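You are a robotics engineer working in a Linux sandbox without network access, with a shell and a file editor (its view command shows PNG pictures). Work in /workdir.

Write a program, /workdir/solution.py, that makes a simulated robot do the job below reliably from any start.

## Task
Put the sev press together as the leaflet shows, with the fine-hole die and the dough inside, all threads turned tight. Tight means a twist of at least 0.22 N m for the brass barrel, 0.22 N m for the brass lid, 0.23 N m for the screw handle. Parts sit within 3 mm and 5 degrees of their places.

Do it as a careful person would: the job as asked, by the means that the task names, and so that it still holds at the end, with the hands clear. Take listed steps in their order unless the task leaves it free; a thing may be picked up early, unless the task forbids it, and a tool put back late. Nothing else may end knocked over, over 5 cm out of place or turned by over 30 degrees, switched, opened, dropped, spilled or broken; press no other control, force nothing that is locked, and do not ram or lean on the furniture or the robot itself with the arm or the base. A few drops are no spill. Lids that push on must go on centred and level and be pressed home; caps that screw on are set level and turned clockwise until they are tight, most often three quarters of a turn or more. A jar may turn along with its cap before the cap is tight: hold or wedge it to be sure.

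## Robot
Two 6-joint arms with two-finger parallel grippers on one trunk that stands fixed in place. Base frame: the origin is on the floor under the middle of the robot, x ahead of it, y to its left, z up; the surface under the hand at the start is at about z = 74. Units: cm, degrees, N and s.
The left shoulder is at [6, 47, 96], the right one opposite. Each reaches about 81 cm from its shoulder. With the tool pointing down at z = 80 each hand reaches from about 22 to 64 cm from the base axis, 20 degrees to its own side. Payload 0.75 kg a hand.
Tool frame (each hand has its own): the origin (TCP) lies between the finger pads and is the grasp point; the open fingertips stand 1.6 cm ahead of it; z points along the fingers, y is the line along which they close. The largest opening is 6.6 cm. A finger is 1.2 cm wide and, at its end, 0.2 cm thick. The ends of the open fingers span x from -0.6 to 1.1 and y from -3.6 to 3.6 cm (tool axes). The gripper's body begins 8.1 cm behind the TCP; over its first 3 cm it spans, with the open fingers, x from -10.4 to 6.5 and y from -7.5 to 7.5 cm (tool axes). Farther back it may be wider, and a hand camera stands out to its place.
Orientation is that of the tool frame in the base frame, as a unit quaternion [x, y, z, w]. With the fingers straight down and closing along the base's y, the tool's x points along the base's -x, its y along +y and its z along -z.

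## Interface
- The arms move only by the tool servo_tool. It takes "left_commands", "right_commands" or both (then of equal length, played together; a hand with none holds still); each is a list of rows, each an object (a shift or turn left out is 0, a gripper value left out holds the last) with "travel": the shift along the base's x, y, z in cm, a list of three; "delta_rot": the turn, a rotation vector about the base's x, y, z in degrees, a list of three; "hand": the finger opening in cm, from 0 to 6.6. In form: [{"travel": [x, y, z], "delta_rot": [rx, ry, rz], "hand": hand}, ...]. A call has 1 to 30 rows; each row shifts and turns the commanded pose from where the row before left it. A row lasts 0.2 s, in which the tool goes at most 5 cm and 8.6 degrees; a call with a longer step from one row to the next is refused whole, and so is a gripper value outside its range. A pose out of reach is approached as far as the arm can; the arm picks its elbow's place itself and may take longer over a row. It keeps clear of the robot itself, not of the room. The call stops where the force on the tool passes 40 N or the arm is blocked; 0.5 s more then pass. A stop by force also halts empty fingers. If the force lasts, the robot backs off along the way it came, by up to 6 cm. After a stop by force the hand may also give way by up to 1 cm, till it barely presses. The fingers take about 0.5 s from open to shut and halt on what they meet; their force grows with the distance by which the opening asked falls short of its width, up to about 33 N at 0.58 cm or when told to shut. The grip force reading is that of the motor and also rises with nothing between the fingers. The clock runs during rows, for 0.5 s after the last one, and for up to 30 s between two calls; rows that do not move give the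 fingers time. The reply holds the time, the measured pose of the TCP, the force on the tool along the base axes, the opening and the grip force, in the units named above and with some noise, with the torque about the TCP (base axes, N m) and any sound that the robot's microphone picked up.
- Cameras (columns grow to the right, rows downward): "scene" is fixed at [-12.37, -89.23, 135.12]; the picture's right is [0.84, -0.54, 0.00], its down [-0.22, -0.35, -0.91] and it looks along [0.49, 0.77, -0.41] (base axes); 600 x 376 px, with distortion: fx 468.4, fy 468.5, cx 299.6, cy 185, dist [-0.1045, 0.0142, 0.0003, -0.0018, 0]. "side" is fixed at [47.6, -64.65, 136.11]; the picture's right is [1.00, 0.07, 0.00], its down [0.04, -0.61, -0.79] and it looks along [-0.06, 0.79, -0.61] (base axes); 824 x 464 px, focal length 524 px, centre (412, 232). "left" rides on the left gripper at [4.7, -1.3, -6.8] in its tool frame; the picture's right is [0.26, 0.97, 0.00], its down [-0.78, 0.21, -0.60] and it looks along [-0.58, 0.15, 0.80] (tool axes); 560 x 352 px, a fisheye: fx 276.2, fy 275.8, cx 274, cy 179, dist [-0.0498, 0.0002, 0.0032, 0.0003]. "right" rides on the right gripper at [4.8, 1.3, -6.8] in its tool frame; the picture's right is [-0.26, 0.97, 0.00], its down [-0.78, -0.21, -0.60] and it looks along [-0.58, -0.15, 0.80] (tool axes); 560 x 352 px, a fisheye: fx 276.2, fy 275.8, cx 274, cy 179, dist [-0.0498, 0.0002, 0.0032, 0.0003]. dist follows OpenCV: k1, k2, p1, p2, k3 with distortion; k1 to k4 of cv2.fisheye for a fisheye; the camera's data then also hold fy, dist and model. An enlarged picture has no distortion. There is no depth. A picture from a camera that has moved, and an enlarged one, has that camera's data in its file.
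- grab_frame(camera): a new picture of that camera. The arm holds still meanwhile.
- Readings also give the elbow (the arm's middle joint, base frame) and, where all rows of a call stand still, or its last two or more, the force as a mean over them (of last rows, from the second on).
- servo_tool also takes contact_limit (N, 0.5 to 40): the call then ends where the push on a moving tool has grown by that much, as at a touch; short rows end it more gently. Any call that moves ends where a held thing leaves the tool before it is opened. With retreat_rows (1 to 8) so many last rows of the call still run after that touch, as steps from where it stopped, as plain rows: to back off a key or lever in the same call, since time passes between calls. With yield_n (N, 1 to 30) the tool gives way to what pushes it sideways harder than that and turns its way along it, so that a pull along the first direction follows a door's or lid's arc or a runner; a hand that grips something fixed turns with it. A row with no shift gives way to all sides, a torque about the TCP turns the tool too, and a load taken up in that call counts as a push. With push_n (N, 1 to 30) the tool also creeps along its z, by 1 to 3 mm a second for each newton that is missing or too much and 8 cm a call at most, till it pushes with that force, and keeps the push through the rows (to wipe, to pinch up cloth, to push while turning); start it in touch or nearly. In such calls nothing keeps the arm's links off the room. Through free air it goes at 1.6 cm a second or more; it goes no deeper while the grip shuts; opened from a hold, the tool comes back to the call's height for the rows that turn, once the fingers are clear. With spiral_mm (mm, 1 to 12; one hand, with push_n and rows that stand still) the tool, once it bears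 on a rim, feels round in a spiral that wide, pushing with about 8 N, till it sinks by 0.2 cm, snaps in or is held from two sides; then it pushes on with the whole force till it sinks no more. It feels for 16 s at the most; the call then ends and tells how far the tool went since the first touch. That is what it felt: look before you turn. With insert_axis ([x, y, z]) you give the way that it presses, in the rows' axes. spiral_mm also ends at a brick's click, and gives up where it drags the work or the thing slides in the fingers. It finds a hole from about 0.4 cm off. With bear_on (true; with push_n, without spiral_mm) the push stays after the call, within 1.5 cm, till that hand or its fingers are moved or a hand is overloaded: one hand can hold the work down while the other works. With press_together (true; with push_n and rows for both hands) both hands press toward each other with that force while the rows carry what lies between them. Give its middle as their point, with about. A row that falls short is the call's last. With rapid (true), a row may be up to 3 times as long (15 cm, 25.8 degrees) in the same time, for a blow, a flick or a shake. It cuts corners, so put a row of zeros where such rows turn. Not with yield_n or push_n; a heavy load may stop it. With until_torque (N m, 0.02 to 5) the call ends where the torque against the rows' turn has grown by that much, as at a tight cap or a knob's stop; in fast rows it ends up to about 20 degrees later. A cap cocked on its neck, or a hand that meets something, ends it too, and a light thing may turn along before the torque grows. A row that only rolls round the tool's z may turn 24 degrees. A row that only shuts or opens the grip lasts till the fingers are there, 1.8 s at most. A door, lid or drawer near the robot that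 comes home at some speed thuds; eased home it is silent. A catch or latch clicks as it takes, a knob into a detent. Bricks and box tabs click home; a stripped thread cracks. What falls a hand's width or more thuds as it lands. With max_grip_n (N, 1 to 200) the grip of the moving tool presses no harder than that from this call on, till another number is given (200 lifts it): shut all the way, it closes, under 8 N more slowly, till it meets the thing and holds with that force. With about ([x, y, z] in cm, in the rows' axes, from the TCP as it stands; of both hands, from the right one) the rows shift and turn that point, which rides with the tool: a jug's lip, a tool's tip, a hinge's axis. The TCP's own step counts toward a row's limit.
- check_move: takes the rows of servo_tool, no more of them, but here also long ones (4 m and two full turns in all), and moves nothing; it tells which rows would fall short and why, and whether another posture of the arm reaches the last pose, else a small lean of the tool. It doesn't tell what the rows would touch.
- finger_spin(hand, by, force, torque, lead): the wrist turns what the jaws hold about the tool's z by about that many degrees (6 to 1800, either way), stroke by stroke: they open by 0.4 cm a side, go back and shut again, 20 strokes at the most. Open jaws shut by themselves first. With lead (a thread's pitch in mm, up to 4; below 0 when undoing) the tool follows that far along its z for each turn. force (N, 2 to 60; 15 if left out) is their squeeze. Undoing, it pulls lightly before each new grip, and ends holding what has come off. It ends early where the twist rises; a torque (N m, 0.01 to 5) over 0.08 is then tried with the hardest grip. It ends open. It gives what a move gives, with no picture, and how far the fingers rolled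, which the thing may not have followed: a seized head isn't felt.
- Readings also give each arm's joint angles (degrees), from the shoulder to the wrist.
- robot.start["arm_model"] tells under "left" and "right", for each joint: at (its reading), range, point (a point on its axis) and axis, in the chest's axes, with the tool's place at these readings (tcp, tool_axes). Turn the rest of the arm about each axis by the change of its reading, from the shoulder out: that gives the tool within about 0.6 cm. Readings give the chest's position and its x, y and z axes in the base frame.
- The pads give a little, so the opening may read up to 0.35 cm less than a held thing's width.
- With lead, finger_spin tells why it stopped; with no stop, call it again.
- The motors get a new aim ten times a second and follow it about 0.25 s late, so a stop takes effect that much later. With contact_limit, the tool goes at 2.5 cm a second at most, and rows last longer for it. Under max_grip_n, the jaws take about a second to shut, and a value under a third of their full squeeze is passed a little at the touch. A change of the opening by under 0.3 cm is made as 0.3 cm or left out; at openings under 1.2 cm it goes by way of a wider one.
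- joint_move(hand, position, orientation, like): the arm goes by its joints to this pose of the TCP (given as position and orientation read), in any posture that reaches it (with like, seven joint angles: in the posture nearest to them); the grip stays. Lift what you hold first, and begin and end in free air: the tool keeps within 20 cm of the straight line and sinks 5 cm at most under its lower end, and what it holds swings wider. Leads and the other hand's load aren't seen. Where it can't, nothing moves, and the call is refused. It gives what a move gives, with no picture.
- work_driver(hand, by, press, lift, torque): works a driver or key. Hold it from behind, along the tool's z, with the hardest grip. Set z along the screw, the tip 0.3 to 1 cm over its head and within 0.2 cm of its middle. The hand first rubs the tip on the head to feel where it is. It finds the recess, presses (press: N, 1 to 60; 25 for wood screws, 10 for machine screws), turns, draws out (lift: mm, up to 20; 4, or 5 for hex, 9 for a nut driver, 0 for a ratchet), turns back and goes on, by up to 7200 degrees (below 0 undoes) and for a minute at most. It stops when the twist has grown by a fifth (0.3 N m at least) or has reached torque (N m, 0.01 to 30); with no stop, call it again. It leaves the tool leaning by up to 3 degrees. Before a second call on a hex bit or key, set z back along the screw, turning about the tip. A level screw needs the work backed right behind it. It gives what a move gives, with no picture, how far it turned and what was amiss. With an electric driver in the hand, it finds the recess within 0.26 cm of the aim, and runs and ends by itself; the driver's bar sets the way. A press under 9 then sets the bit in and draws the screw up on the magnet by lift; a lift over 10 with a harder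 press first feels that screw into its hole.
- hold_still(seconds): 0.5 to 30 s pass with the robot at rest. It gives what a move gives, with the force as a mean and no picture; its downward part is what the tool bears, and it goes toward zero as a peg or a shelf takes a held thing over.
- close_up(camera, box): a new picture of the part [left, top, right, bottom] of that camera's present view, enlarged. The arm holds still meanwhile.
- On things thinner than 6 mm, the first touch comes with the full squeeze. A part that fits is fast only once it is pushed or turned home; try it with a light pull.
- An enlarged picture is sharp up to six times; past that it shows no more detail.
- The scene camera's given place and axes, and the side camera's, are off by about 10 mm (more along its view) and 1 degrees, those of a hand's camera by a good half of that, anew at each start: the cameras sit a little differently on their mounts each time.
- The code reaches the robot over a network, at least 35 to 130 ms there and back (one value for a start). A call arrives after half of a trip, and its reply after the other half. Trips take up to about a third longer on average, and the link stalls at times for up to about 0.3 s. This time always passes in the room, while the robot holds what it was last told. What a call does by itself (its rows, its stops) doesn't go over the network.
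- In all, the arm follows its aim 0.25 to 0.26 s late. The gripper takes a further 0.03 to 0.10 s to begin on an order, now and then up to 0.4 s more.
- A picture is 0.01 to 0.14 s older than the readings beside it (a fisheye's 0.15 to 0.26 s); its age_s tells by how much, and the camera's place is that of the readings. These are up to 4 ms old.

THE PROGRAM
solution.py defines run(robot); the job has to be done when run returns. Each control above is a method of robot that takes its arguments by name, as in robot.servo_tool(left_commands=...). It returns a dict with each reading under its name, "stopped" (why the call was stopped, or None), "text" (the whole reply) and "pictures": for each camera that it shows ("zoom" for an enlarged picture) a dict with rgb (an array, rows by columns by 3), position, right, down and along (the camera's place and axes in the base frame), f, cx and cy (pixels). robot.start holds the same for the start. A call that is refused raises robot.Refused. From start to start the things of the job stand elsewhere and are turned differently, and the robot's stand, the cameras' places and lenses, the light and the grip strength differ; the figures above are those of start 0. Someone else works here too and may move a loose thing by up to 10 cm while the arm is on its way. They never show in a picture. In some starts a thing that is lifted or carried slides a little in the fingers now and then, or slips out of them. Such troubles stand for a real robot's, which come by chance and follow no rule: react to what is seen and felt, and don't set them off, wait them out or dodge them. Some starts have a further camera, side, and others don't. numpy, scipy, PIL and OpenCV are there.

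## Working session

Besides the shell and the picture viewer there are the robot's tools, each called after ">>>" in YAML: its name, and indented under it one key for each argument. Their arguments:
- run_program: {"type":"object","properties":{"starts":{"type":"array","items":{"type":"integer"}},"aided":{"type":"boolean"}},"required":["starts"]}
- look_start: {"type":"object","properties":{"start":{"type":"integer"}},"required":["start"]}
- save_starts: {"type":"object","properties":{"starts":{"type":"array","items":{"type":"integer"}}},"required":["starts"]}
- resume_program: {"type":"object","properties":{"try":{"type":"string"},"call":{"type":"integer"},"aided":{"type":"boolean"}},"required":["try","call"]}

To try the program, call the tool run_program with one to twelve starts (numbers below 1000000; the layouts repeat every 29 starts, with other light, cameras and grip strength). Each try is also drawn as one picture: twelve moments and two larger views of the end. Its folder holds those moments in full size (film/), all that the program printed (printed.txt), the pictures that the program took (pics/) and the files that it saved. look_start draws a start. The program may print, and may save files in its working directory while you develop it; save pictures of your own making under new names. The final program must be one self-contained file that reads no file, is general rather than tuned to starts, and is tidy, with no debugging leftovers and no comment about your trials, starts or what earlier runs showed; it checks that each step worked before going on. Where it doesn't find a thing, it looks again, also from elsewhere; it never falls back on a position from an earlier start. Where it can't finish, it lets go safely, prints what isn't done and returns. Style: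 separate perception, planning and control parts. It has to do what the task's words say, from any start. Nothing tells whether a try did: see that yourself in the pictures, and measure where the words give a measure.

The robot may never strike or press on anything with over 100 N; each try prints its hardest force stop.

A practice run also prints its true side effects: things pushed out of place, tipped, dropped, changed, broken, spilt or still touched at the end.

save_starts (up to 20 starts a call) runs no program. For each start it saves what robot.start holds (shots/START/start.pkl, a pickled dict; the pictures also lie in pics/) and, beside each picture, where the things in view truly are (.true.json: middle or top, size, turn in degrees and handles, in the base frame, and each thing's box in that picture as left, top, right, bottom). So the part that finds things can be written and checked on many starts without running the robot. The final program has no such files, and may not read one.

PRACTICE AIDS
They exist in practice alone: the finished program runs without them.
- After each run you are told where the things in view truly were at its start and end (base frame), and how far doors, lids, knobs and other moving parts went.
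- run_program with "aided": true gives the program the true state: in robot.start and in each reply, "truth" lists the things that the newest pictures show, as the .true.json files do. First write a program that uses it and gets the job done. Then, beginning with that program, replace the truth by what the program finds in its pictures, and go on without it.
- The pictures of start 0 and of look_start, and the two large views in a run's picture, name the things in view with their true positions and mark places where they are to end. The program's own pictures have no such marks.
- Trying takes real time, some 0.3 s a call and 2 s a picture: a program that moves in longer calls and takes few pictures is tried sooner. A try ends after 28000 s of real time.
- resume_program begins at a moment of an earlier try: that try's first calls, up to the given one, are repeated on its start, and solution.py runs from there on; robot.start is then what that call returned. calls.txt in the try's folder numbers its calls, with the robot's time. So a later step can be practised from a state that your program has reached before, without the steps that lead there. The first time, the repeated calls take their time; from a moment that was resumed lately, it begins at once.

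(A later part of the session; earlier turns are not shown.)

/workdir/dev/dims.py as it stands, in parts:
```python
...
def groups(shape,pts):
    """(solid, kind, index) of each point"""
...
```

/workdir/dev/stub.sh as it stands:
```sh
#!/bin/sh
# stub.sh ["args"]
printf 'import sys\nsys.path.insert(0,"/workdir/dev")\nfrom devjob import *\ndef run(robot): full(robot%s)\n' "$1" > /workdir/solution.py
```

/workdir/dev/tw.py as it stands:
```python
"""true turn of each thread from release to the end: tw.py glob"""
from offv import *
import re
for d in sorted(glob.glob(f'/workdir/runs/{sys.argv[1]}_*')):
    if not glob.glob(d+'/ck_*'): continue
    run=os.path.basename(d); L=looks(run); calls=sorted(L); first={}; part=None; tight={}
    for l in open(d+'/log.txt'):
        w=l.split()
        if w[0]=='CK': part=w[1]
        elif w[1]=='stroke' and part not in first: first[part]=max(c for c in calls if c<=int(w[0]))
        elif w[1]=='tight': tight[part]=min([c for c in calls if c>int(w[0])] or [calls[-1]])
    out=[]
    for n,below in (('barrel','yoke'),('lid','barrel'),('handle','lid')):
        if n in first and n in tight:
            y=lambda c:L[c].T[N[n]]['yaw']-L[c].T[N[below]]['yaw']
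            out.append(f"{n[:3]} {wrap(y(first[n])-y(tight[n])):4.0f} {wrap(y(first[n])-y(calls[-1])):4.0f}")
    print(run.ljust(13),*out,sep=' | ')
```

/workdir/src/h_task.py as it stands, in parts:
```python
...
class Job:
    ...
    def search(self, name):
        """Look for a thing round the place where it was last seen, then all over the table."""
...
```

```bash
cd /workdir && diff <(sed -n '/def stroke/,/def tighten/p' runs/041_start105/solution.py) <(sed -n '/def stroke/,/def tighten/p' solution.py); diff <(sed -n '/^class Arm/,/^class GiveUp/p' runs/041_start105/solution.py) <(sed -n '/^class Arm/,/^class GiveUp/p' solution.py); grep -n "Thread(\|^TIGHT\|^FIRST_TOUCH\|^BACK_OFF" runs/041_start105/solution.py solution.py; sed -n '/^def plan_stroke/,$p' src/f_plan.py; sh dev/stub.sh ",watch=True"; cat solution.py
```

```text
3c3,4
<         the full torque. stops counts how often in a row it has bound. Gives how far the hand went, and the new count."""
---
>         the full torque, pressing the stand down. stops counts how often in a row it has bound.
>         Gives how far the hand went, and the new count."""
10c11
<             step, torque = (2.0, thread.torque) if stops else (7 / (1 - grasp.hold.tilt / 40), FIRST_TOUCH)
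---
>             step, torque, push = (2.0, thread.torque, 5) if stops else (7 / (1 - grasp.hold.tilt / 40), FIRST_TOUCH, 2)
15c16
<             whole = arm.bear(tools, (-2 * Z, grasp.foot), rest=0, until_torque=torque)
---
>             whole = arm.bear(tools, (-push * Z, grasp.foot), rest=0, until_torque=torque)
24c25,26
<         """Turn a part down its thread, stroke by stroke. Tells whether it has come to withstand the full torque."""
---
>         """Turn a part down its thread, stroke by stroke. Tells whether it has come to withstand the full torque,
>         and how many turns it has gone."""
45c47
<         return stops >= TIGHT
---
>         return stops >= TIGHT, turns
54c54,57
<             self._read(self.robot.servo_tool(**{self.side + '_commands': rows[first:first + 30]}, **options))
---
>             try:
>                 self._read(self.robot.servo_tool(**{self.side + '_commands': rows[first:first + 30]}, **options))
>             except self.robot.Refused:
>                 return False
runs/041_start105/solution.py:1295:                   thread=Thread(3, 0.15, 0.32, 1.0, 7.0, 5.48, 0.9)),
runs/041_start105/solution.py:1300:                thread=Thread(3, 0.15, 0.25, 0.6, 2.9, 2.94, 0.8)),
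runs/041_start105/solution.py:1301:    'handle': Part(16.45, 0.0, 0.75, 2.55, _handle_holds(), _spins(180), thread=Thread(4, 0.2, 0.35, 2.5, BAR_Z, 2.4, 0.7), firm=False),
runs/041_start105/solution.py:1399:BACK_OFF = 3.5   # how far the hand draws back between two strokes
runs/041_start105/solution.py:1611:FIRST_TOUCH = 0.15   # N m at which a thread that is turned quickly begins to bind
runs/041_start105/solution.py:1612:TIGHT = 3            # how often in a row a tight thread binds
solution.py:1303:                   thread=Thread(3, 0.15, 0.32, 1.0, 7.0, 5.48, 0.9)),
solution.py:1308:                thread=Thread(3, 0.15, 0.25, 0.6, 2.9, 2.94, 0.8)),
solution.py:1310:                   thread=Thread(4, 0.2, 0.45, 2.5, BAR_Z, 2.4, 0.7), firm=False),
solution.py:1426:BACK_OFF = 3.5   # how far the hand draws back between two strokes
solution.py:1641:FIRST_TOUCH = 0.15   # N m at which a thread that is turned quickly begins to bind
solution.py:1642:TIGHT = 3            # how often in a row a tight thread binds
def plan_stroke(chains, scene, name, last_side, slipping):
    """The move that grips a screwed part so that it can be turned farthest clockwise, and that arc; or None.
    Where the pads are slipping on the handle's hub, the stroke has to bring them up against its bar."""
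    holds, terrain = PARTS[name].thread.holds, Terrain(scene.shapes([name]))
    tools = (scene.place(name) @ _spins(ARC_STEP))[:, None] @ np.array([hold.tool for hold in holds])
    lead = -wrap(np.arange(0, 360, ARC_STEP), 180)[:, None] * (name == 'handle')
    tilts = np.abs([hold.tilt for hold in holds])
    allowed = np.abs(lead - 5) <= np.interp(tilts, (24, 72), (25, 5))
    best, top = None, -np.inf
    for side, chain in chains.items():
        cost, q = strain(chain, tools, holds[0], terrain, BACK_OFF, 0.5), chain.solve(tools)
        passable = np.isfinite(cost + np.roll(cost, 1, 0)) & (np.abs(q - np.roll(q, 1, 0)).max(-1) < 3 * ARC_STEP)
        going = np.cumprod([np.roll(passable, step, 0) for step in range(30)], axis=0)
        gains = going * [np.roll(1 - 0.3 * np.minimum(cost, 3), step, 0) for step in range(30)]
        arcs = ARC_STEP * going.sum(0)
        worth = gains.sum(0) / 4 - tilts / 50 - np.abs(lead) / 40 - np.minimum(cost, 3) / 2 - 1.5 * (side != last_side)
        worth -= slipping * np.maximum(60 - arcs - lead, 0)
        worth[~allowed | (arcs < 2 * ARC_STEP)] = -np.inf
        yaw, hold = np.unravel_index(worth.argmax(), worth.shape)
        if worth[yaw, hold] > top:
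            top, best = worth[yaw, hold], (Move(side, holds[hold], tools[yaw, hold]), arcs[yaw, hold])
            best[0].lead = lead[yaw, 0]  # DEV
    return best
import sys
sys.path.insert(0,"/workdir/dev")
from devjob import *
def run(robot): full(robot,watch=True)
```

>>> run_program:
  starts: [117,143,149]
  aided: true

```text
start 117: the program ran to its end; ended at 1768 s after 1160 calls; force stops 0; side effects: none; picture: runs/046_start117/film.png
truly, at the start (base frame, cm): press stand middle [50.7, -5.9, 77.2], turned -95.0 degrees; catch dish middle [45.9, 21.4, 76.3], turned -87.0 degrees; brass yoke middle [57.6, 18.4, 76.2], turned -87.0 degrees; fine-hole die middle [47.3, 11.0, 75.7], turned 177.0 degrees; dough roll middle [47.1, -46.1, 76.8], turned 21.0 degrees; brass piston middle [47.0, -27.0, 76.7], turned -90.0 degrees; brass barrel middle [56.3, -23.8, 78.0], turned 31.0 degrees; brass lid middle [46.3, -36.5, 77.0], turned -90.0 degrees; screw handle middle [33.9, -15.3, 75.2], turned 41.0 degrees; barrel board middle [47.5, -32.0, 76.1], turned -90.0 degrees; star die middle [35.0, 13.4, 75.7], turned -87.0 degrees; die board middle [46.6, 17.9, 74.5], turned -87.0 degrees
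truly, at the end (base frame, cm): press stand middle [50.9, -5.5, 77.2], turned -109.0 degrees; catch dish middle [51.0, -5.5, 76.5], turned -48.0 degrees; brass yoke middle [50.9, -5.5, 79.6], turned -109.0 degrees; fine-hole die middle [50.9, -5.5, 81.0], turned -146.0 degrees; dough roll middle [50.7, -5.5, 83.3], turned -73.0 degrees; brass piston middle [50.9, -5.4, 87.8], turned 27.0 degrees; brass barrel middle [50.9, -5.5, 83.9], turned 122.0 degrees; brass lid middle [50.9, -5.5, 89.2], turned 122.0 degrees; screw handle middle [50.9, -5.5, 93.6], turned 160.0 degrees; barrel board middle [47.5, -32.0, 76.1], turned -90.0 degrees; napkin middle [45.6, -67.9, 75.5], its own corners [[48.2, -65.4, 74.0], [52.6, -71.4, 75.9], [47.0, -81.0, 74.1], [34.5, -58.9, 74.1]], 38% lying open; star die middle [35.0, 13.4, 75.7], turned -87.0 degrees
truly, parts that move: brown carton left bottom flap turns from 90 (shut) to 0 (open) degrees: 0 at the start, 0 to 0 on the way, 0 at the end; brown carton front bottom flap turns from 90 (shut) to 0 (open) degrees: 0 at the start, 0 to 0 on the way, 0 at the end; brown carton back bottom flap turns from 90 (shut) to 0 (open) degrees: 0 at the start, 0 to 0 on the way, 0 at the end; brown carton right bottom flap turns from 90 (shut) to 0 (open) degrees: -0 at the start, -0 to -0 on the way, -0 at the end
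137 Trying again: the yoke left the fingers.
1160 The press is put together.

start 143: the program ran to its end; ended at 511 s after 296 calls; force stops 0; side effects: none; picture: runs/046_start143/film.png
truly, at the start (base frame, cm): press stand middle [44.0, -2.2, 77.2], turned -91.0 degrees; catch dish middle [42.1, 27.1, 76.3], turned -93.0 degrees; brass yoke middle [59.3, 31.1, 75.9], turned -73.0 degrees; fine-hole die middle [30.9, 4.7, 74.7], turned -16.0 degrees; dough roll middle [50.2, -20.7, 77.8], turned 69.0 degrees; brass piston middle [42.0, -22.1, 76.7], turned -91.0 degrees; brass barrel middle [57.5, -38.2, 77.0], turned -69.0 degrees; brass lid middle [41.0, -31.6, 77.0], turned -91.0 degrees; screw handle middle [31.7, -13.6, 75.2], turned 110.0 degrees; star die middle [30.4, 20.3, 75.7], turned -93.0 degrees; barrel board middle [42.4, -27.1, 76.1], turned -91.0 degrees; die board middle [42.4, 23.6, 74.5], turned -93.0 degrees; leaflet middle [70.6, -2.6, 87.3], turned -91.0 degrees
truly, at the end (base frame, cm): press stand middle [44.0, -2.2, 77.2], turned -91.0 degrees; catch dish middle [44.1, -2.2, 76.5], turned 134.0 degrees; brass yoke middle [43.9, -2.2, 79.6], turned -91.0 degrees; fine-hole die middle [43.9, -2.1, 81.0], turned -28.0 degrees; dough roll middle [50.2, -20.4, 77.8], turned 73.0 degrees; brass piston middle [42.0, -22.1, 76.7], turned -91.0 degrees; brass barrel middle [53.1, -25.0, 77.7], turned 107.0 degrees; brass lid middle [41.0, -31.6, 77.0], turned -91.0 degrees; screw handle middle [31.7, -13.6, 75.2], turned 110.0 degrees; napkin middle [40.7, -62.9, 75.5], its own corners [[43.2, -60.4, 74.0], [47.6, -66.4, 75.9], [42.0, -76.0, 74.1], [29.5, -53.9, 74.1]], 38% lying open; barrel board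 middle [42.3, -27.1, 76.1], turned -91.0 degrees; star die middle [30.4, 20.3, 75.7], turned -93.0 degrees; die board middle [42.4, 23.6, 74.5], turned -93.0 degrees
189 Trying again: the barrel left the fingers.
205 Trying again: there is no way to take the barrel.
220 Trying again: there is no way to take the barrel.
235 Trying again: there is no way to take the barrel.
250 Trying again: there is no way to take the barrel.
265 Trying again: there is no way to take the barrel.
280 Trying again: there is no way to take the barrel.
295 Giving up: the barrel could not be fitted.
296 Not done: barrel, dough, piston, lid, handle.

start 149: the program ran to its end; ended at 1847 s after 1195 calls; force stops 0; side effects: none; picture: runs/046_start149/film.png
truly, at the start (base frame, cm): press stand middle [48.6, 5.1, 77.2], turned -83.0 degrees; catch dish middle [48.0, 32.5, 76.3], turned -90.0 degrees; brass yoke middle [59.5, 29.0, 76.2], turned -90.0 degrees; fine-hole die middle [34.0, 8.9, 74.7], turned 3.0 degrees; dough roll middle [32.2, -24.2, 76.8], turned -17.0 degrees; brass piston middle [47.0, -17.0, 76.7], turned -90.0 degrees; brass barrel middle [58.0, -35.8, 77.0], turned -73.0 degrees; brass lid middle [46.3, -26.5, 77.0], turned -90.0 degrees; screw handle middle [35.1, -9.0, 75.2], turned -94.0 degrees; star die middle [36.7, 25.0, 75.7], turned -90.0 degrees; barrel board middle [47.5, -22.0, 76.1], turned -90.0 degrees; die board middle [48.5, 29.0, 74.5], turned -90.0 degrees
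truly, at the end (base frame, cm): press stand middle [48.7, 5.0, 77.2], turned -83.0 degrees; catch dish middle [48.6, 5.1, 76.5], turned -34.0 degrees; brass yoke middle [48.7, 5.0, 79.6], turned -84.0 degrees; fine-hole die middle [48.6, 5.1, 81.0], turned 29.0 degrees; dough roll middle [48.6, 5.1, 83.3], turned 109.0 degrees; brass piston middle [48.7, 5.1, 87.8], turned 0.0 degrees; brass barrel middle [48.7, 5.0, 83.9], turned -102.0 degrees; brass lid middle [48.7, 5.0, 89.2], turned -137.0 degrees; screw handle middle [48.7, 5.0, 93.6], turned 111.0 degrees; napkin middle [45.6, -57.9, 75.5], its own corners [[48.2, -55.4, 74.0], [52.6, -61.4, 75.9], [47.0, -71.0, 74.1], [34.5, -48.9, 74.1]], 38% lying open; star die middle [36.7, 25.0, 75.7], turned -90.0 degrees; die board middle [48.5, 29.0, 74.5], turned -90.0 degrees; barrel board middle [47.5, -22.0, 76.1], turned -90.0 degrees
1195 The press is put together.
```

```bash
cd /workdir && cat > dev/sw.py <<'E'
"""where the stand moved: sw.py RUN [all]"""
import sys,re
prev=None; L=open(f'/workdir/runs/{sys.argv[1]}/log.txt').read().split('\n'); show=set()
for i,l in enumerate(L):
    m=re.search(r'STAND (\S+) (\S+) (\S+)',l)
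    if l.startswith('CK'): show.add(i)
    if m:
        p=[float(x) for x in m.groups()]
        if 'all' in sys.argv or prev and (abs(p[0]-prev[0])+abs(p[1]-prev[1])>0.15 or abs(p[2]-prev[2])>1): show|=set(range(i-(0 if 'all' in sys.argv else 5),i+3))
        prev=p
for i in sorted(show):
    l=re.sub(r'\s+',' ',L[i])
    if re.search('CK|twist|stroke|gripped|slip|tight|TEXT',l): print(l[:300])
E
python dev/sw.py 046_start117; python dev/sw.py 046_start149; tail -n 32 runs/046_start143/log.txt | cut -c1-200
```

```text
CK dish call 46 t 73.0
CK yoke call 98 t 165.6
CK die call 149 t 242.5
158 gripped opening=4.84 width=4.96 STAND 50.2 -5.3 -97.0 0 q=[29.99 43.61 89.46 53.77 37.2 82.59] aimoff=[ 0.15 -0.11 -1.15] tcp=[47.61 11.75 77.05] drift=[-0.14 0.39 -2.13]
CK barrel call 181 t 294.7
CK dough call 398 t 638.3
CK piston call 443 t 689.8
CK lid call 490 t 754.2
689 gripped opening=2.92 width=2.94 STAND 50.2 -5.3 -97.0 0 q=[ 36.16 49.27 44.4 21.74 75.61 -65.64] aimoff=[-0.04 0.1 -0.52] tcp=[50.51 -5.59 90.9 ] drift=[ 0.19 -0.18 -1.58]
692 twist arc=54.00 went=52.76 stop=False M=[0.3 0.2 0.42] F=[-3. -3.4 10.2] z=15.52 STAND 50.2 -5.3 -97.0 0 q=[42.92 38.92 64.12 0.56 54.62 -3. ] aimoff=[ 0.02 -0.11 -1.58] tcp=[50.05 -5.81 90.35] drift=[ 0.19 -0.18 -1.58]
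 TEXT 695 ['stopped in row 3 (right hand): the torque grew by the amount asked; the commanded pose is now the measured one']
695 twist arc=67.24 went=1.46 stop=True M=[ 0.06 -0.07 -0.17] F=[-4.1 -3. 2.8] z=15.53 STAND 50.2 -5.3 -97.0 0 q=[43.16 38.85 64.14 -0.41 54.95 -0.92] aimoff=[0. 0. 0.] tcp=[49.98 -5.9 90.37] drift=[0. 0. 0.]
 TEXT 698 ['stopped in row 15 (right hand): the held thing left the tool; the commanded pose is now the measured one']
698 twist arc=54.00 went=26.31 stop=False M=[ 0.04 -0.04 -0.01] F=[-2.7 -4.1 -0.9] z=15.81 STAND 50.3 -5.1 -97.0 0 q=[ 48. 41.05 59.81 -14.26 60.69 34.89] aimoff=[0. 0. 0.] tcp=[49.39 -5.21 90.65] drift=[0. 0. 0.]
702 stroke side=right tilt=-24 arc=120 lead=-0.00 turns=3.53 STAND 50.3 -5.1 -97.0 0 q=[ 48.68 36.55 60.07 -14.53 64.06 34.46] aimoff=[-0.59 0.09 0.86] tcp=[48.42 -5.56 94.82] drift=[ 0.09 -0.16 -0.51]
CK handle call 724 t 1134.4
1139 slip slip=14.13 score=0.74
1139 stroke side=left tilt=-48 arc=70 lead=20.00 turns=3.97 STAND 50.3 -5.1 -97.0 0 q=[ 56.19 40.79 44.02 -33.45 81.35 65.26] aimoff=[-0.08 -0.05 1.3 ] tcp=[ 47.58 -4.47 101.4 ] drift=[ 0.04 0.12 -0.65]
1145 gripped opening=2.26 width=2.40 STAND 50.3 -5.1 -97.0 0 q=[ 57.92 48.84 42.09 -36.81 55.93 54.1 ] aimoff=[ 0.37 0.07 -0.51] tcp=[50.24 -4.9 97.34] drift=[ 0.06 -0.24 -2.14]
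 TEXT 1148 ['stopped in row 28 (left hand): the torque grew by the amount asked; the commanded pose is now the measured one']
1148 twist arc=54.00 went=48.26 stop=True M=[0.19 0.55 0.99] F=[ 1.8 -1.9 3.2] z=22.27 STAND 51.1 -5.3 -107.0 0 q=[ 44.1 43.08 53.6 29.31 42. -31.62] aimoff=[0. 0. 0.] tcp=[50.3 -5.03 97.05] drift=[0. 0. 0.]
 TEXT 1151 ['stopped in row 3 (left hand): the torque grew by the amount asked; the commanded pose is now the measured one']
1151 twist arc=21.74 went=-1.16 stop=True M=[0.14 0.57 0.73] F=[ 1.1 -2.4 0.1] z=22.35 STAND 51.0 -5.4 -108.0 0 q=[ 44.42 41.68 55.86 28.93 41.13 -30.02] aimoff=[0. 0. 0.] tcp=[49.8 -4.8 97.13] drift=[0. 0. 0.]
1156 slip slip=22.44 score=0.69
1156 tight turns=4.04 stops=3
CK dish call 44 t 74.4
CK yoke call 84 t 156.3
CK die call 115 t 206.5
CK barrel call 154 t 254.5
CK dough call 413 t 657.0
CK piston call 455 t 720.3
CK lid call 503 t 789.3
757 twist arc=118.12 went=5.27 stop=True M=[-0.08 -0.02 -0.15] F=[-5.8 7.3 1.1] z=16.72 STAND 48.6 5.1 -83.0 0 q=[ 52.13 48.71 43.97 -22.17 80.01 74.58] aimoff=[0. 0. 0.] tcp=[48.1 4.93 91.55] drift=[0. 0. 0.]
760 twist arc=54.00 went=52.55 stop=False M=[ 0.19 -0.03 0.37] F=[ 3.5 -3.9 5. ] z=16.52 STAND 48.6 5.1 -83.0 0 q=[45.64 36.11 67.13 -4.32 54.87 15.04] aimoff=[-0.33 0.04 -0.42] tcp=[48.23 5.56 91.36] drift=[0. 0. 0.]
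 TEXT 763 ['stopped in row 3 (left hand): the torque grew by the amount asked; the commanded pose is now the measured one']
763 twist arc=82.18 went=1.39 stop=True M=[ 0.09 -0.14 -0.01] F=[-3.6 3.5 -0.4] z=16.54 STAND 48.6 5.1 -83.0 0 q=[45.38 36.02 67.07 -2.67 55.54 12.81] aimoff=[0. 0. 0.] tcp=[47.96 5.57 91.38] drift=[0. 0. 0.]
 TEXT 766 ['stopped in row 12 (left hand): the held thing left the tool; the commanded pose is now the measured one']
766 twist arc=54.00 went=19.91 stop=False M=[ 0. -0.06 -0.01] F=[-2.7 1.9 0.2] z=15.62 STAND 48.7 5.0 -83.0 0 q=[ 41.5 36.28 68.05 6.43 56.48 -14.92] aimoff=[0. 0. 0.] tcp=[48.36 7.03 90.46] drift=[0. 0. 0.]
770 tight turns=3.73 stops=1
CK handle call 773 t 1200.0
163 held score=0.62 die at [-0.01  0.04  8.38] tilt 5.0 | err [-0.01  0.04 -0.12] truetilt 2 inhand [-0.14  0.04  0.6 ] [1.36 0.92 0.12]
163 press score=0.50 die at [-0.08  0.04  8.28] tilt 5.0 | err [-0.08  0.04 -0.22] truetilt 2
166 held score=0.63 die at [ 0.   -0.03  8.04] tilt 1.0 | err [ 0.    0.07 -0.16] truetilt 3 inhand [-0.1   0.08  0.57] [2.59 0.77 0.07]
166 press score=0.48 die at [ 0.06 -0.    8.08] tilt 1.0 | err [ 0.06  0.1  -0.12] truetilt 3
168 lined up  die at [-0.03  0.01  8.21] tilt 1.0
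169 lowered height=0.59 die at [0.14 0.15 7.59] tilt 0.7
170 wiggled height=0.06 die at [-0.11  0.03  7.06] tilt 0.1
175 inspect score=(0.5, 0.52) off=[0. 0. 0.] lean=0.00 die at [-0.01 -0.02  7.  ] tilt 0.2 | err [ 0.09 -0.12 -0.  ] truetilt 0
CK barrel call 175 t 291.1
175 move side=right tilt=48 hop=False cost=2.58
179 check score=0.50 barrel at [ 13.58 -36.02   3.04] tilt 94.5 | err [ 0.08 -0.02  0.04] truetilt 93
181 check score=0.49 barrel at [ 13.24 -36.3    3.03] tilt 94.7 | err [-0.26 -0.3   0.03] truetilt 93
184 at grip miss=[ 0.01 -0.06  0.03]
185 gripped opening=5.56 width=5.48 STAND 44.0 -2.2 -91.0 0 q=[  -4.27   38.29  107.42   90.78   34.69 -116.15] aimoff=[0.59 0.13 0.18] tcp=[ 56.24 -39.35  77.59] drift=[ 0.04  0.01 -0.58]
188 held score=0.52 barrel at [ 13.22 -36.13   5.22] tilt 93.4 | err [ 0.02 -0.13  0.02] truetilt 93 inhand [-0.19 -0.01  0.24] [0.41 0.42 0.9 ]
   TEXT 189 ['stopped in row 9 (right hand): the held thing left the tool; the commanded pose is now the measured one']
189 PRINT Trying again: the barrel left the fingers.
205 search what=barrel point=[ 55.99 -29.32] found=['barrel']
205 PRINT Trying again: there is no way to take the barrel.
220 search what=barrel point=[ 57.2  -23.85] found=['barrel']
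220 PRINT Trying again: there is no way to take the barrel.
235 search what=barrel point=[ 57.17 -23.86] found=['barrel']
235 PRINT Trying again: there is no way to take the barrel.
250 search what=barrel point=[ 57.16 -23.87] found=['barrel']
250 PRINT Trying again: there is no way to take the barrel.
265 search what=barrel point=[ 57.15 -23.82] found=['barrel']
265 PRINT Trying again: there is no way to take the barrel.
280 search what=barrel point=[ 57.14 -23.82] found=['barrel']
280 PRINT Trying again: there is no way to take the barrel.
295 search what=barrel point=[ 57.15 -23.87] found=['barrel']
295 PRINT Giving up: the barrel could not be fitted.
296 PRINT Not done: barrel, dough, piston, lid, handle.
```

View /workdir/runs/046_start143/film.png

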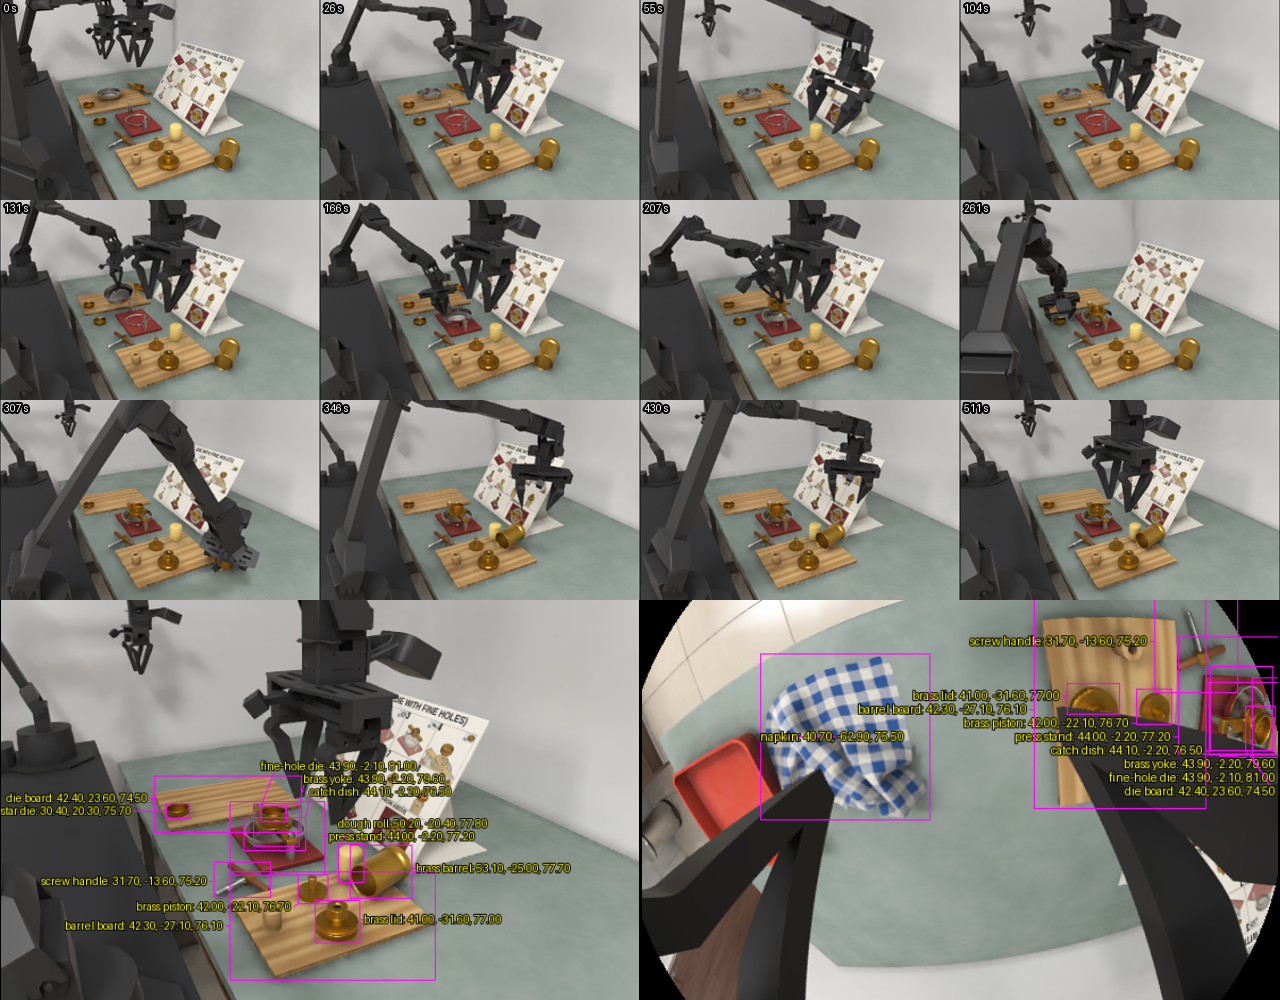

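```bash
cd /workdir/dev && timeout 200 python tw.py 042; timeout 200 python tw.py 040; timeout 100 python tw.py 046; cd ..; for r in 038 039 040 042 046; do echo $r $(cat runs/${r}_*/log.txt | grep -c "twist") twists, left tool in twist: $(cat runs/${r}_*/log.txt | grep -A1 "left the tool" | grep -c twist); done
```

```text
042_start104  | bar   -3    0 | lid    6   15 | han    0    0
042_start66   | bar    0    1 | lid    7   15 | han   14   14
042_start78   | bar   -1   -1 | lid    5   11 | han   -7   -7
042_start79   | bar    1    2 | lid    2   13 | han    1    1
042_start80   | bar   -2   -1 | lid   -7   -5 | han   -6   -6
042_start81   | bar    1    1 | lid    9   14 | han   -1   -1
042_start82   | bar    0   -1 | lid   -6    0 | han   15   15
042_start86   | bar    0    0 | lid   -4    0 | han    0    0
040_start10   | bar    0    0 | lid   11   16 | han   14   14
040_start21  
040_start26   | bar   -7    0 | lid    0    0
040_start4    | bar   -1    0 | lid   -5    0 | han    0    0
040_start5    | bar   -4    0 | lid   -6    1 | han    0    0
040_start6    | bar   -4   -1 | lid    7   16 | han   14   14
046_start117  | bar    0   -1 | lid   14   15 | han   -1   -1
046_start143 
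046_start149  | bar    0    0 | lid   -2   -1 | han    0    0
038 225 twists, left tool in twist: 0
039 441 twists, left tool in twist: 0
040 270 twists, left tool in twist: 1
042 329 twists, left tool in twist: 0
046 145 twists, left tool in twist: 5
```

```bash
cd /workdir; for r in runs/042_*; do echo $r $(python dev/sl.py $(basename $r) handle | grep " S " | tail -n 2 | cut -c1-120 | tr '\n' '|'); grep twist $r/log.txt | tail -n 3 | sed 's/  */ /g' | cut -c1-110; done; ls -d runs/043*; cat runs/043*/printed.txt | cut -c1-170 | head -70
```

```text
runs/042_start104 574 S l0 300+30.00: (0.65 dz-0.05) g2.27 189 111 slip2(0.69)|589 S l0 240+-0.00: (0.66 dz-0.01) g2.30 52* 52 2* 7* 1* slip36(0.66)|
601 twist arc=136.19 went=1.79 stop=True M=[ 0.01 -0.28 -0.44] F=[ 1.5 -1. -0.1] z=22.70
603 twist arc=54.00 went=7.32 stop=True M=[ 0.13 -0.07 0.29] F=[ 0.7 -2.1 0.3] z=22.71
605 twist arc=54.00 went=0.97 stop=True M=[ 0.02 -0.07 0.3 ] F=[-1.1 -0.1 0.6] z=22.72
runs/042_start66 612 S l0 300+30.00: (0.65 dz-0.04) g2.28 188 111 slip1(0.68)|626 S l0 240+-0.00: (0.60 dz-0.) g2.28 96* 45* 1* slip35(0.65)|
637 twist arc=189.00 went=96.19 stop=True M=[ 0.02 -0.02 -0.23] F=[ 1.4 -0.4 1.7] z=22.48
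639 twist arc=54.00 went=44.78 stop=True M=[-0.03 -0.02 0.2 ] F=[ 3.9 -4.6 -0.7] z=22.59
641 twist arc=54.00 went=0.72 stop=True M=[-0.13 -0.14 0.28] F=[-1.1 -0.1 0.7] z=22.66
runs/042_start78 570 S l0 240+-0.00: (0.62 dz-0.03) g2.28 189 51 slip0(0.61)|583 S l0 300+30.00: (0.61 dz-0.06) g2.28 148* 17* 2* slip3(0.66)|
598 twist arc=189.00 went=148.11 stop=True M=[ 0.05 0.19 -0.34] F=[ 2.5 -2.5 5.2] z=22.66
600 twist arc=54.00 went=17.02 stop=True M=[0.15 0.02 0.09] F=[ 1. -0.5 1.1] z=22.64
602 twist arc=54.00 went=2.19 stop=True M=[ 0.16 0.02 -0.04] F=[0.8 0.8 0.3] z=22.67
runs/042_start79 901 S r-36 100+-0.00: (0.53 dz0.) g2.30 53 45* slip12(0.60)|916 S l-48 80+10.00: (0.63 dz-0.05) g2.27 45* 0* slip16(0.64)|
912 twist arc=46.71 went=44.79 stop=True M=[ 0.16 0.21 -0.01] F=[4.4 6.9 3.8] z=22.60
924 twist arc=54.00 went=44.59 stop=True M=[ 0.12 -0.02 0.16] F=[-2.4 0.7 0.5] z=22.50
926 twist arc=35.41 went=0.27 stop=True M=[0.09 0.16 0.04] F=[-2.3 1.2 1.1] z=22.51
runs/042_start80 525 S l0 240+-0.00: (0.60 dz-0.02) g2.29 189 51 slip0(0.61)|539 S l0 300+30.00: (0.62 dz-0.05) g2.29 159* 13* 3* slip3(0.63)|
548 twist arc=189.00 went=159.14 stop=True M=[-0.01 -0.1 -0.29] F=[-1.4 2.2 0.3] z=22.44
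550 twist arc=54.00 went=13.11 stop=True M=[ 0.05 -0.06 -0.17] F=[ 1.3 -1.9 0.7] z=22.46
552 twist arc=54.00 went=2.68 stop=True M=[ 0.16 -0.06 -0.09] F=[ 1.1 -1.2 -0.7] z=22.45
runs/042_start81 909 S l-24 120+-0.00: (0.68 dz-0.) g2.28 70* 47 slip26(0.76)|925 S r-24 90+-0.00: (0.56 dz-0.05) g2.28 3* 28* 3* slip33(0.62)|
939 twist arc=90.00 went=2.67 stop=True M=[-0.01 -0.1 -0.36] F=[-5.7 -7. 0.4] z=22.55
941 twist arc=54.00 went=27.56 stop=True M=[ 0.07 -0.1 0.11] F=[-2.2 -3.8 0. ] z=22.54
943 twist arc=54.00 went=2.98 stop=True M=[-0.11 -0.21 0.21] F=[-3.6 -4.1 0.5] z=22.62
runs/042_start82 690 S r0 300+30.00: (0.60 dz-0.03) g2.29 189 111 slip1(0.60)|707 S r0 240+-0.00: (0.53 dz0.) g2.30 91* 51* 8* slip35(0.61)|
715 twist arc=189.00 went=91.04 stop=True M=[ 0.04 -0.02 -0.29] F=[-0.2 0.9 -0.2] z=22.48
717 twist arc=54.00 went=51.18 stop=True M=[ 0.07 -0.12 0.1 ] F=[-0.6 -0.1 0.3] z=22.48
719 twist arc=54.00 went=7.79 stop=True M=[0.1 0.02 0.33] F=[-0.2 -0.3 -0.6] z=22.47
runs/042_start86 627 S l-36 120+-0.00: (0.80 dz0.01) g2.29 79* 39 slip22(0.76)|640 S r-12 100+-0.00: (0.58 dz-0.05) g2.29 14* 19* 11* slip34(0.64)|
652 twist arc=100.00 went=14.25 stop=True M=[ 0.03 -0.18 -0.22] F=[-5.4 -4.8 1.3] z=22.68
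654 twist arc=54.00 went=18.81 stop=True M=[ 0.08 -0.01 -0.02] F=[-1.1 -1.7 -0.7] z=22.69
656 twist arc=54.00 went=11.10 stop=True M=[-0.08 -0.05 -0.02] F=[ 0.1 0.8 -0.2] z=22.72
runs/043_start80
574 done stand -84.0 [37.9, 10.7, 77.2] rel -48.0 -38.0 124.0
    left 0 300 30.0 gone 8 3 [0.02 0.14 0.01] [ 0.6 -2.1 -0.8]
592 (2, 0.35) stand -84.0 [37.9, 10.7, 77.2] rel -48.0 -38.0 120.0
    left 0 300 20.0 gone 17 3 [0.15 0.02 0.35] [ 1.9 -1.8  0.5]
611 (2, 0.42) stand -84.0 [37.9, 10.7, 77.2] rel -48.0 -38.0 120.0
    left 0 300 20.0 gone 14 3 [0.12 0.05 0.14] [ 0.9 -1.4  1. ]
627 (2, 0.5) stand -84.0 [37.9, 10.7, 77.2] rel -48.0 -38.0 120.0
    left 0 300 20.0 gone 14 3 [0.02 0.03 0.15] [ 1.9 -2.9  2.2]
644 (8, 0.5) stand -84.0 [37.9, 10.7, 77.2] rel -48.0 -38.0 120.0
    left 0 300 20.0 gone 14 3 [0.12 0.08 0.18] [ 1.5 -1.8  0.7]
660 (8, 0.6) stand -84.0 [37.9, 10.7, 77.2] rel -48.0 -38.0 120.0
    left 0 300 20.0 gone 14 3 [0.09 0.11 0.18] [ 2.9 -2.6  2.6]
677 (8, 0.8) stand -84.0 [37.9, 10.7, 77.2] rel -48.0 -38.0 120.0
```

```bash
cd /workdir; cat > dev/seq.py <<'E'
"""last strokes of a part and early double stops: seq.py PART GLOB.."""
import sys,re,glob,os
part=sys.argv[1]
for g in sys.argv[2:]:
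  for d in sorted(glob.glob(f'/workdir/runs/{g}_*')):
    on=False; S=[]
    if not os.path.exists(d+'/log.txt'): continue
    for l in open(d+'/log.txt'):
        w=l.split(); v=lambda k:re.search(k+r'=(\S+)',l)[1]
        if w[0]=='CK': on=w[1]==part
        elif on and w[1]=='stroke': S.append(f"{v('side')[0]}{v('tilt')}:")
        elif on and w[1]=='twist': S[-1]+=f" {float(v('went')):.0f}{'*'*(v('stop')=='True')}"
        elif on and w[1]=='slip': S[-1]+=f" s{float(v('slip')):.0f}"
        elif on and w[1]=='tight': S[-1]+=f" T{v('turns')}"
    if S:
        early=[s for s in S[:-3] if re.search(r'\* -?\d+\*',s)]
        print(os.path.basename(d).replace('_start','/').ljust(8),' | '.join(S[-3:]),' EARLY:'*bool(early),*early)
E
python dev/seq.py handle 038 039 040 042 046; echo; python dev/seq.py barrel 039 042 046; sed -n '/^class Thread/,/^class Part/p' src/f_plan.py
```

```text
038/1    l-48: 49 s1 | r-36: 85* 33 s18 | l-48: 3* 10* 2* s6 T4.01 
038/11   l0: 188 111 s2 | l0: 189 51 s0 | l0: 125* 31* 0* s4 T4.07 
038/12   l-36: 98 20 s1 | r-24: 58* 10 s16 | l-36: 42* 1* s30 T4.01 
038/7    l0: 189 s1 | l0: 189 111 s-0 | l0: 177* 51* 3* s33 T4.02 
038/8    l0: 189 111 s1 | l0: 189 51 s-0 | l0: 155* 36* 0* s4 T4.04 
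039/13   l-36: 89* s1 | r-36: 53 27* 18 s11 | l-36: 44* 1* s32 T4.05 
039/15   l-12: 40 s0 | l-24: 117 51 s2 | l-12: 101* 45* 1* s14 T4.03 
039/16   l0: 189 111 s1 | l0: 189 51 s-0 | l0: 118* 28* 0* s3 T4.03 
039/20   l0: 189 51 s1 | l0: 188 112 s-0 | l0: 90* 52 2* 1* 1* s35 T4.07 
039/21   l-48: 65* 24 s2 | r-36: 53 35 s8 | l-48: 2* 38* 1* s12 T4.03 
039/26   l-48: 48* 22 s7 | l-60: 21* 7 s18 | l-60: 16* s14 T4.02 
039/27   l-36: 85* 5 s1 | r-24: 53 6* 29 s18 | l-36: 33* 1* s31 T4.03 
039/3    l-36: 98 50 s1 | l-24: 40 s0 | l-36: 83* 42* 5* s21 T4.02 
040/10   l0: 189 51 s2 | l0: 157* 32 s29 | l0: 13* 36* 6* s36 T4.06 
040/26   r-48: 54 6 s2 | r-48: 19* s-0 | l-48: 
040/4    l-24: 19 s0 | r-36: 40 s-0 | l-36: 69* 51* 1* s27 T4.02 
040/5    r-24: 117 32 s0 | r-12: 39 s1 | r-24: 59* 43* 0* s13 T4.04 
040/6    l0: 189 61 s0 | l0: 189 111 s1 | l0: 92* 52 2* 11* 0* s35 T4.08 
042/104  l0: 189 51 s1 | l0: 189 111 s2 | l0: 52* 52 2* 7* 1* s36 T4.04 
042/66   l0: 188 51 s1 | l0: 188 111 s1 | l0: 96* 45* 1* s35 T4.06 
042/78   l0: 188 111 s1 | l0: 189 51 s0 | l0: 148* 17* 2* s3 T4.00 
042/79   l-48: 66* 24 s2 | r-36: 53 45* s12 | l-48: 45* 0* s16 T4.04 
042/80   l0: 188 111 s0 | l0: 189 51 s0 | l0: 159* 13* 3* s3 T3.99 
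042/81   r-24: 69 s-0 | l-24: 70* 47 s26 | r-24: 3* 28* 3* s33 T4.02 
042/82   r0: 189 51 s0 | r0: 189 111 s1 | r0: 91* 51* 8* s35 T4.06 
042/86   r-24: 117 42 s-1 | l-36: 79* 39 s22 | r-12: 14* 19* 11* s34 T4.02 
046/117  l-48: 49 s1 | r-36: 84* 23 s14 | l-48: 48* -1* s22 T4.04 
046/149  l-24: 19 s1 | r-36: 39 s0 | l-36: 82* 34* 9* s33 T4.01 

039/13   r-24: 53 65 | r-24: 103* 23* | r-24: 8* T3.04 
039/15   l0: 188 111 | l0: 189 111 | l0: 167* 8* 2* T2.99 
039/16   l0: 189 111 | l0: 189 111 | l0: 167* 17* 2* T3.01 
039/20   l0: 189 111 | l0: 189 111 | l0: 164* 25* 1* T3.03 
039/21   r-24: 53 55 | r-36: 66* -0 | r-36: 24* 2* T3.05 
039/26   r-36: 39 | r-36: 40 | r-36: 18* 10* 6* T3.02 
039/27   r-12: 145 15 | r-12: 145 14 | r-12: 105* 22* 1* T3.00 
039/3    l0: 189 111 | l0: 189 111 | l0: 163* 12* 5* T2.99 
042/104  l0: 189 111 | l0: 189 111 | l0: 164* 11* 2* T2.99 
042/66   l0: 188 112 | l0: 188 111 | l0: 166* 5* 9* T3.00 
042/78   l0: 188 111 | l0: 188 111 | l0: 163* 11* 6* T3.00 
042/79   r-36: 53 65 | r-36: 30* 25* 1* T3.06 | r-36: 4* 1* 1* T3.02 
042/80   l0: 189 111 | l0: 188 111 | l0: 176* 3* 4* T3.01 
042/81   r-24: 116 22 | r-24: 114* 22* | r-24: 5* T3.05 
042/82   r0: 189 111 | r0: 189 111 | r0: 165* 16* 2* T3.01 
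042/86   r0: 188 111 | r0: 188 111 | r0: 164* 20* 1* T3.01 
046/117  r-24: 100* 29 | r-24: 53 75 | r-24: 44* 30* 1* T3.07 
046/149  l-24: 116 32 | l-24: 117 31 | l-24: 67* 29* 1* T3.07 
class Thread:
    """A part's thread: its turns and pitch, the torque to tighten it with, how many turns more are tried if it
    doesn't bind, and the holds by which it is turned."""

    def __init__(self, turns, pitch, torque, spare, height, width, bite):
        self.turns, self.pitch, self.torque, self.spare = turns, pitch, torque, spare
        self.holds = [Hold(height * Z, width, tilt, bite) for tilt in range(0, -80, -12)]


class Part:
```

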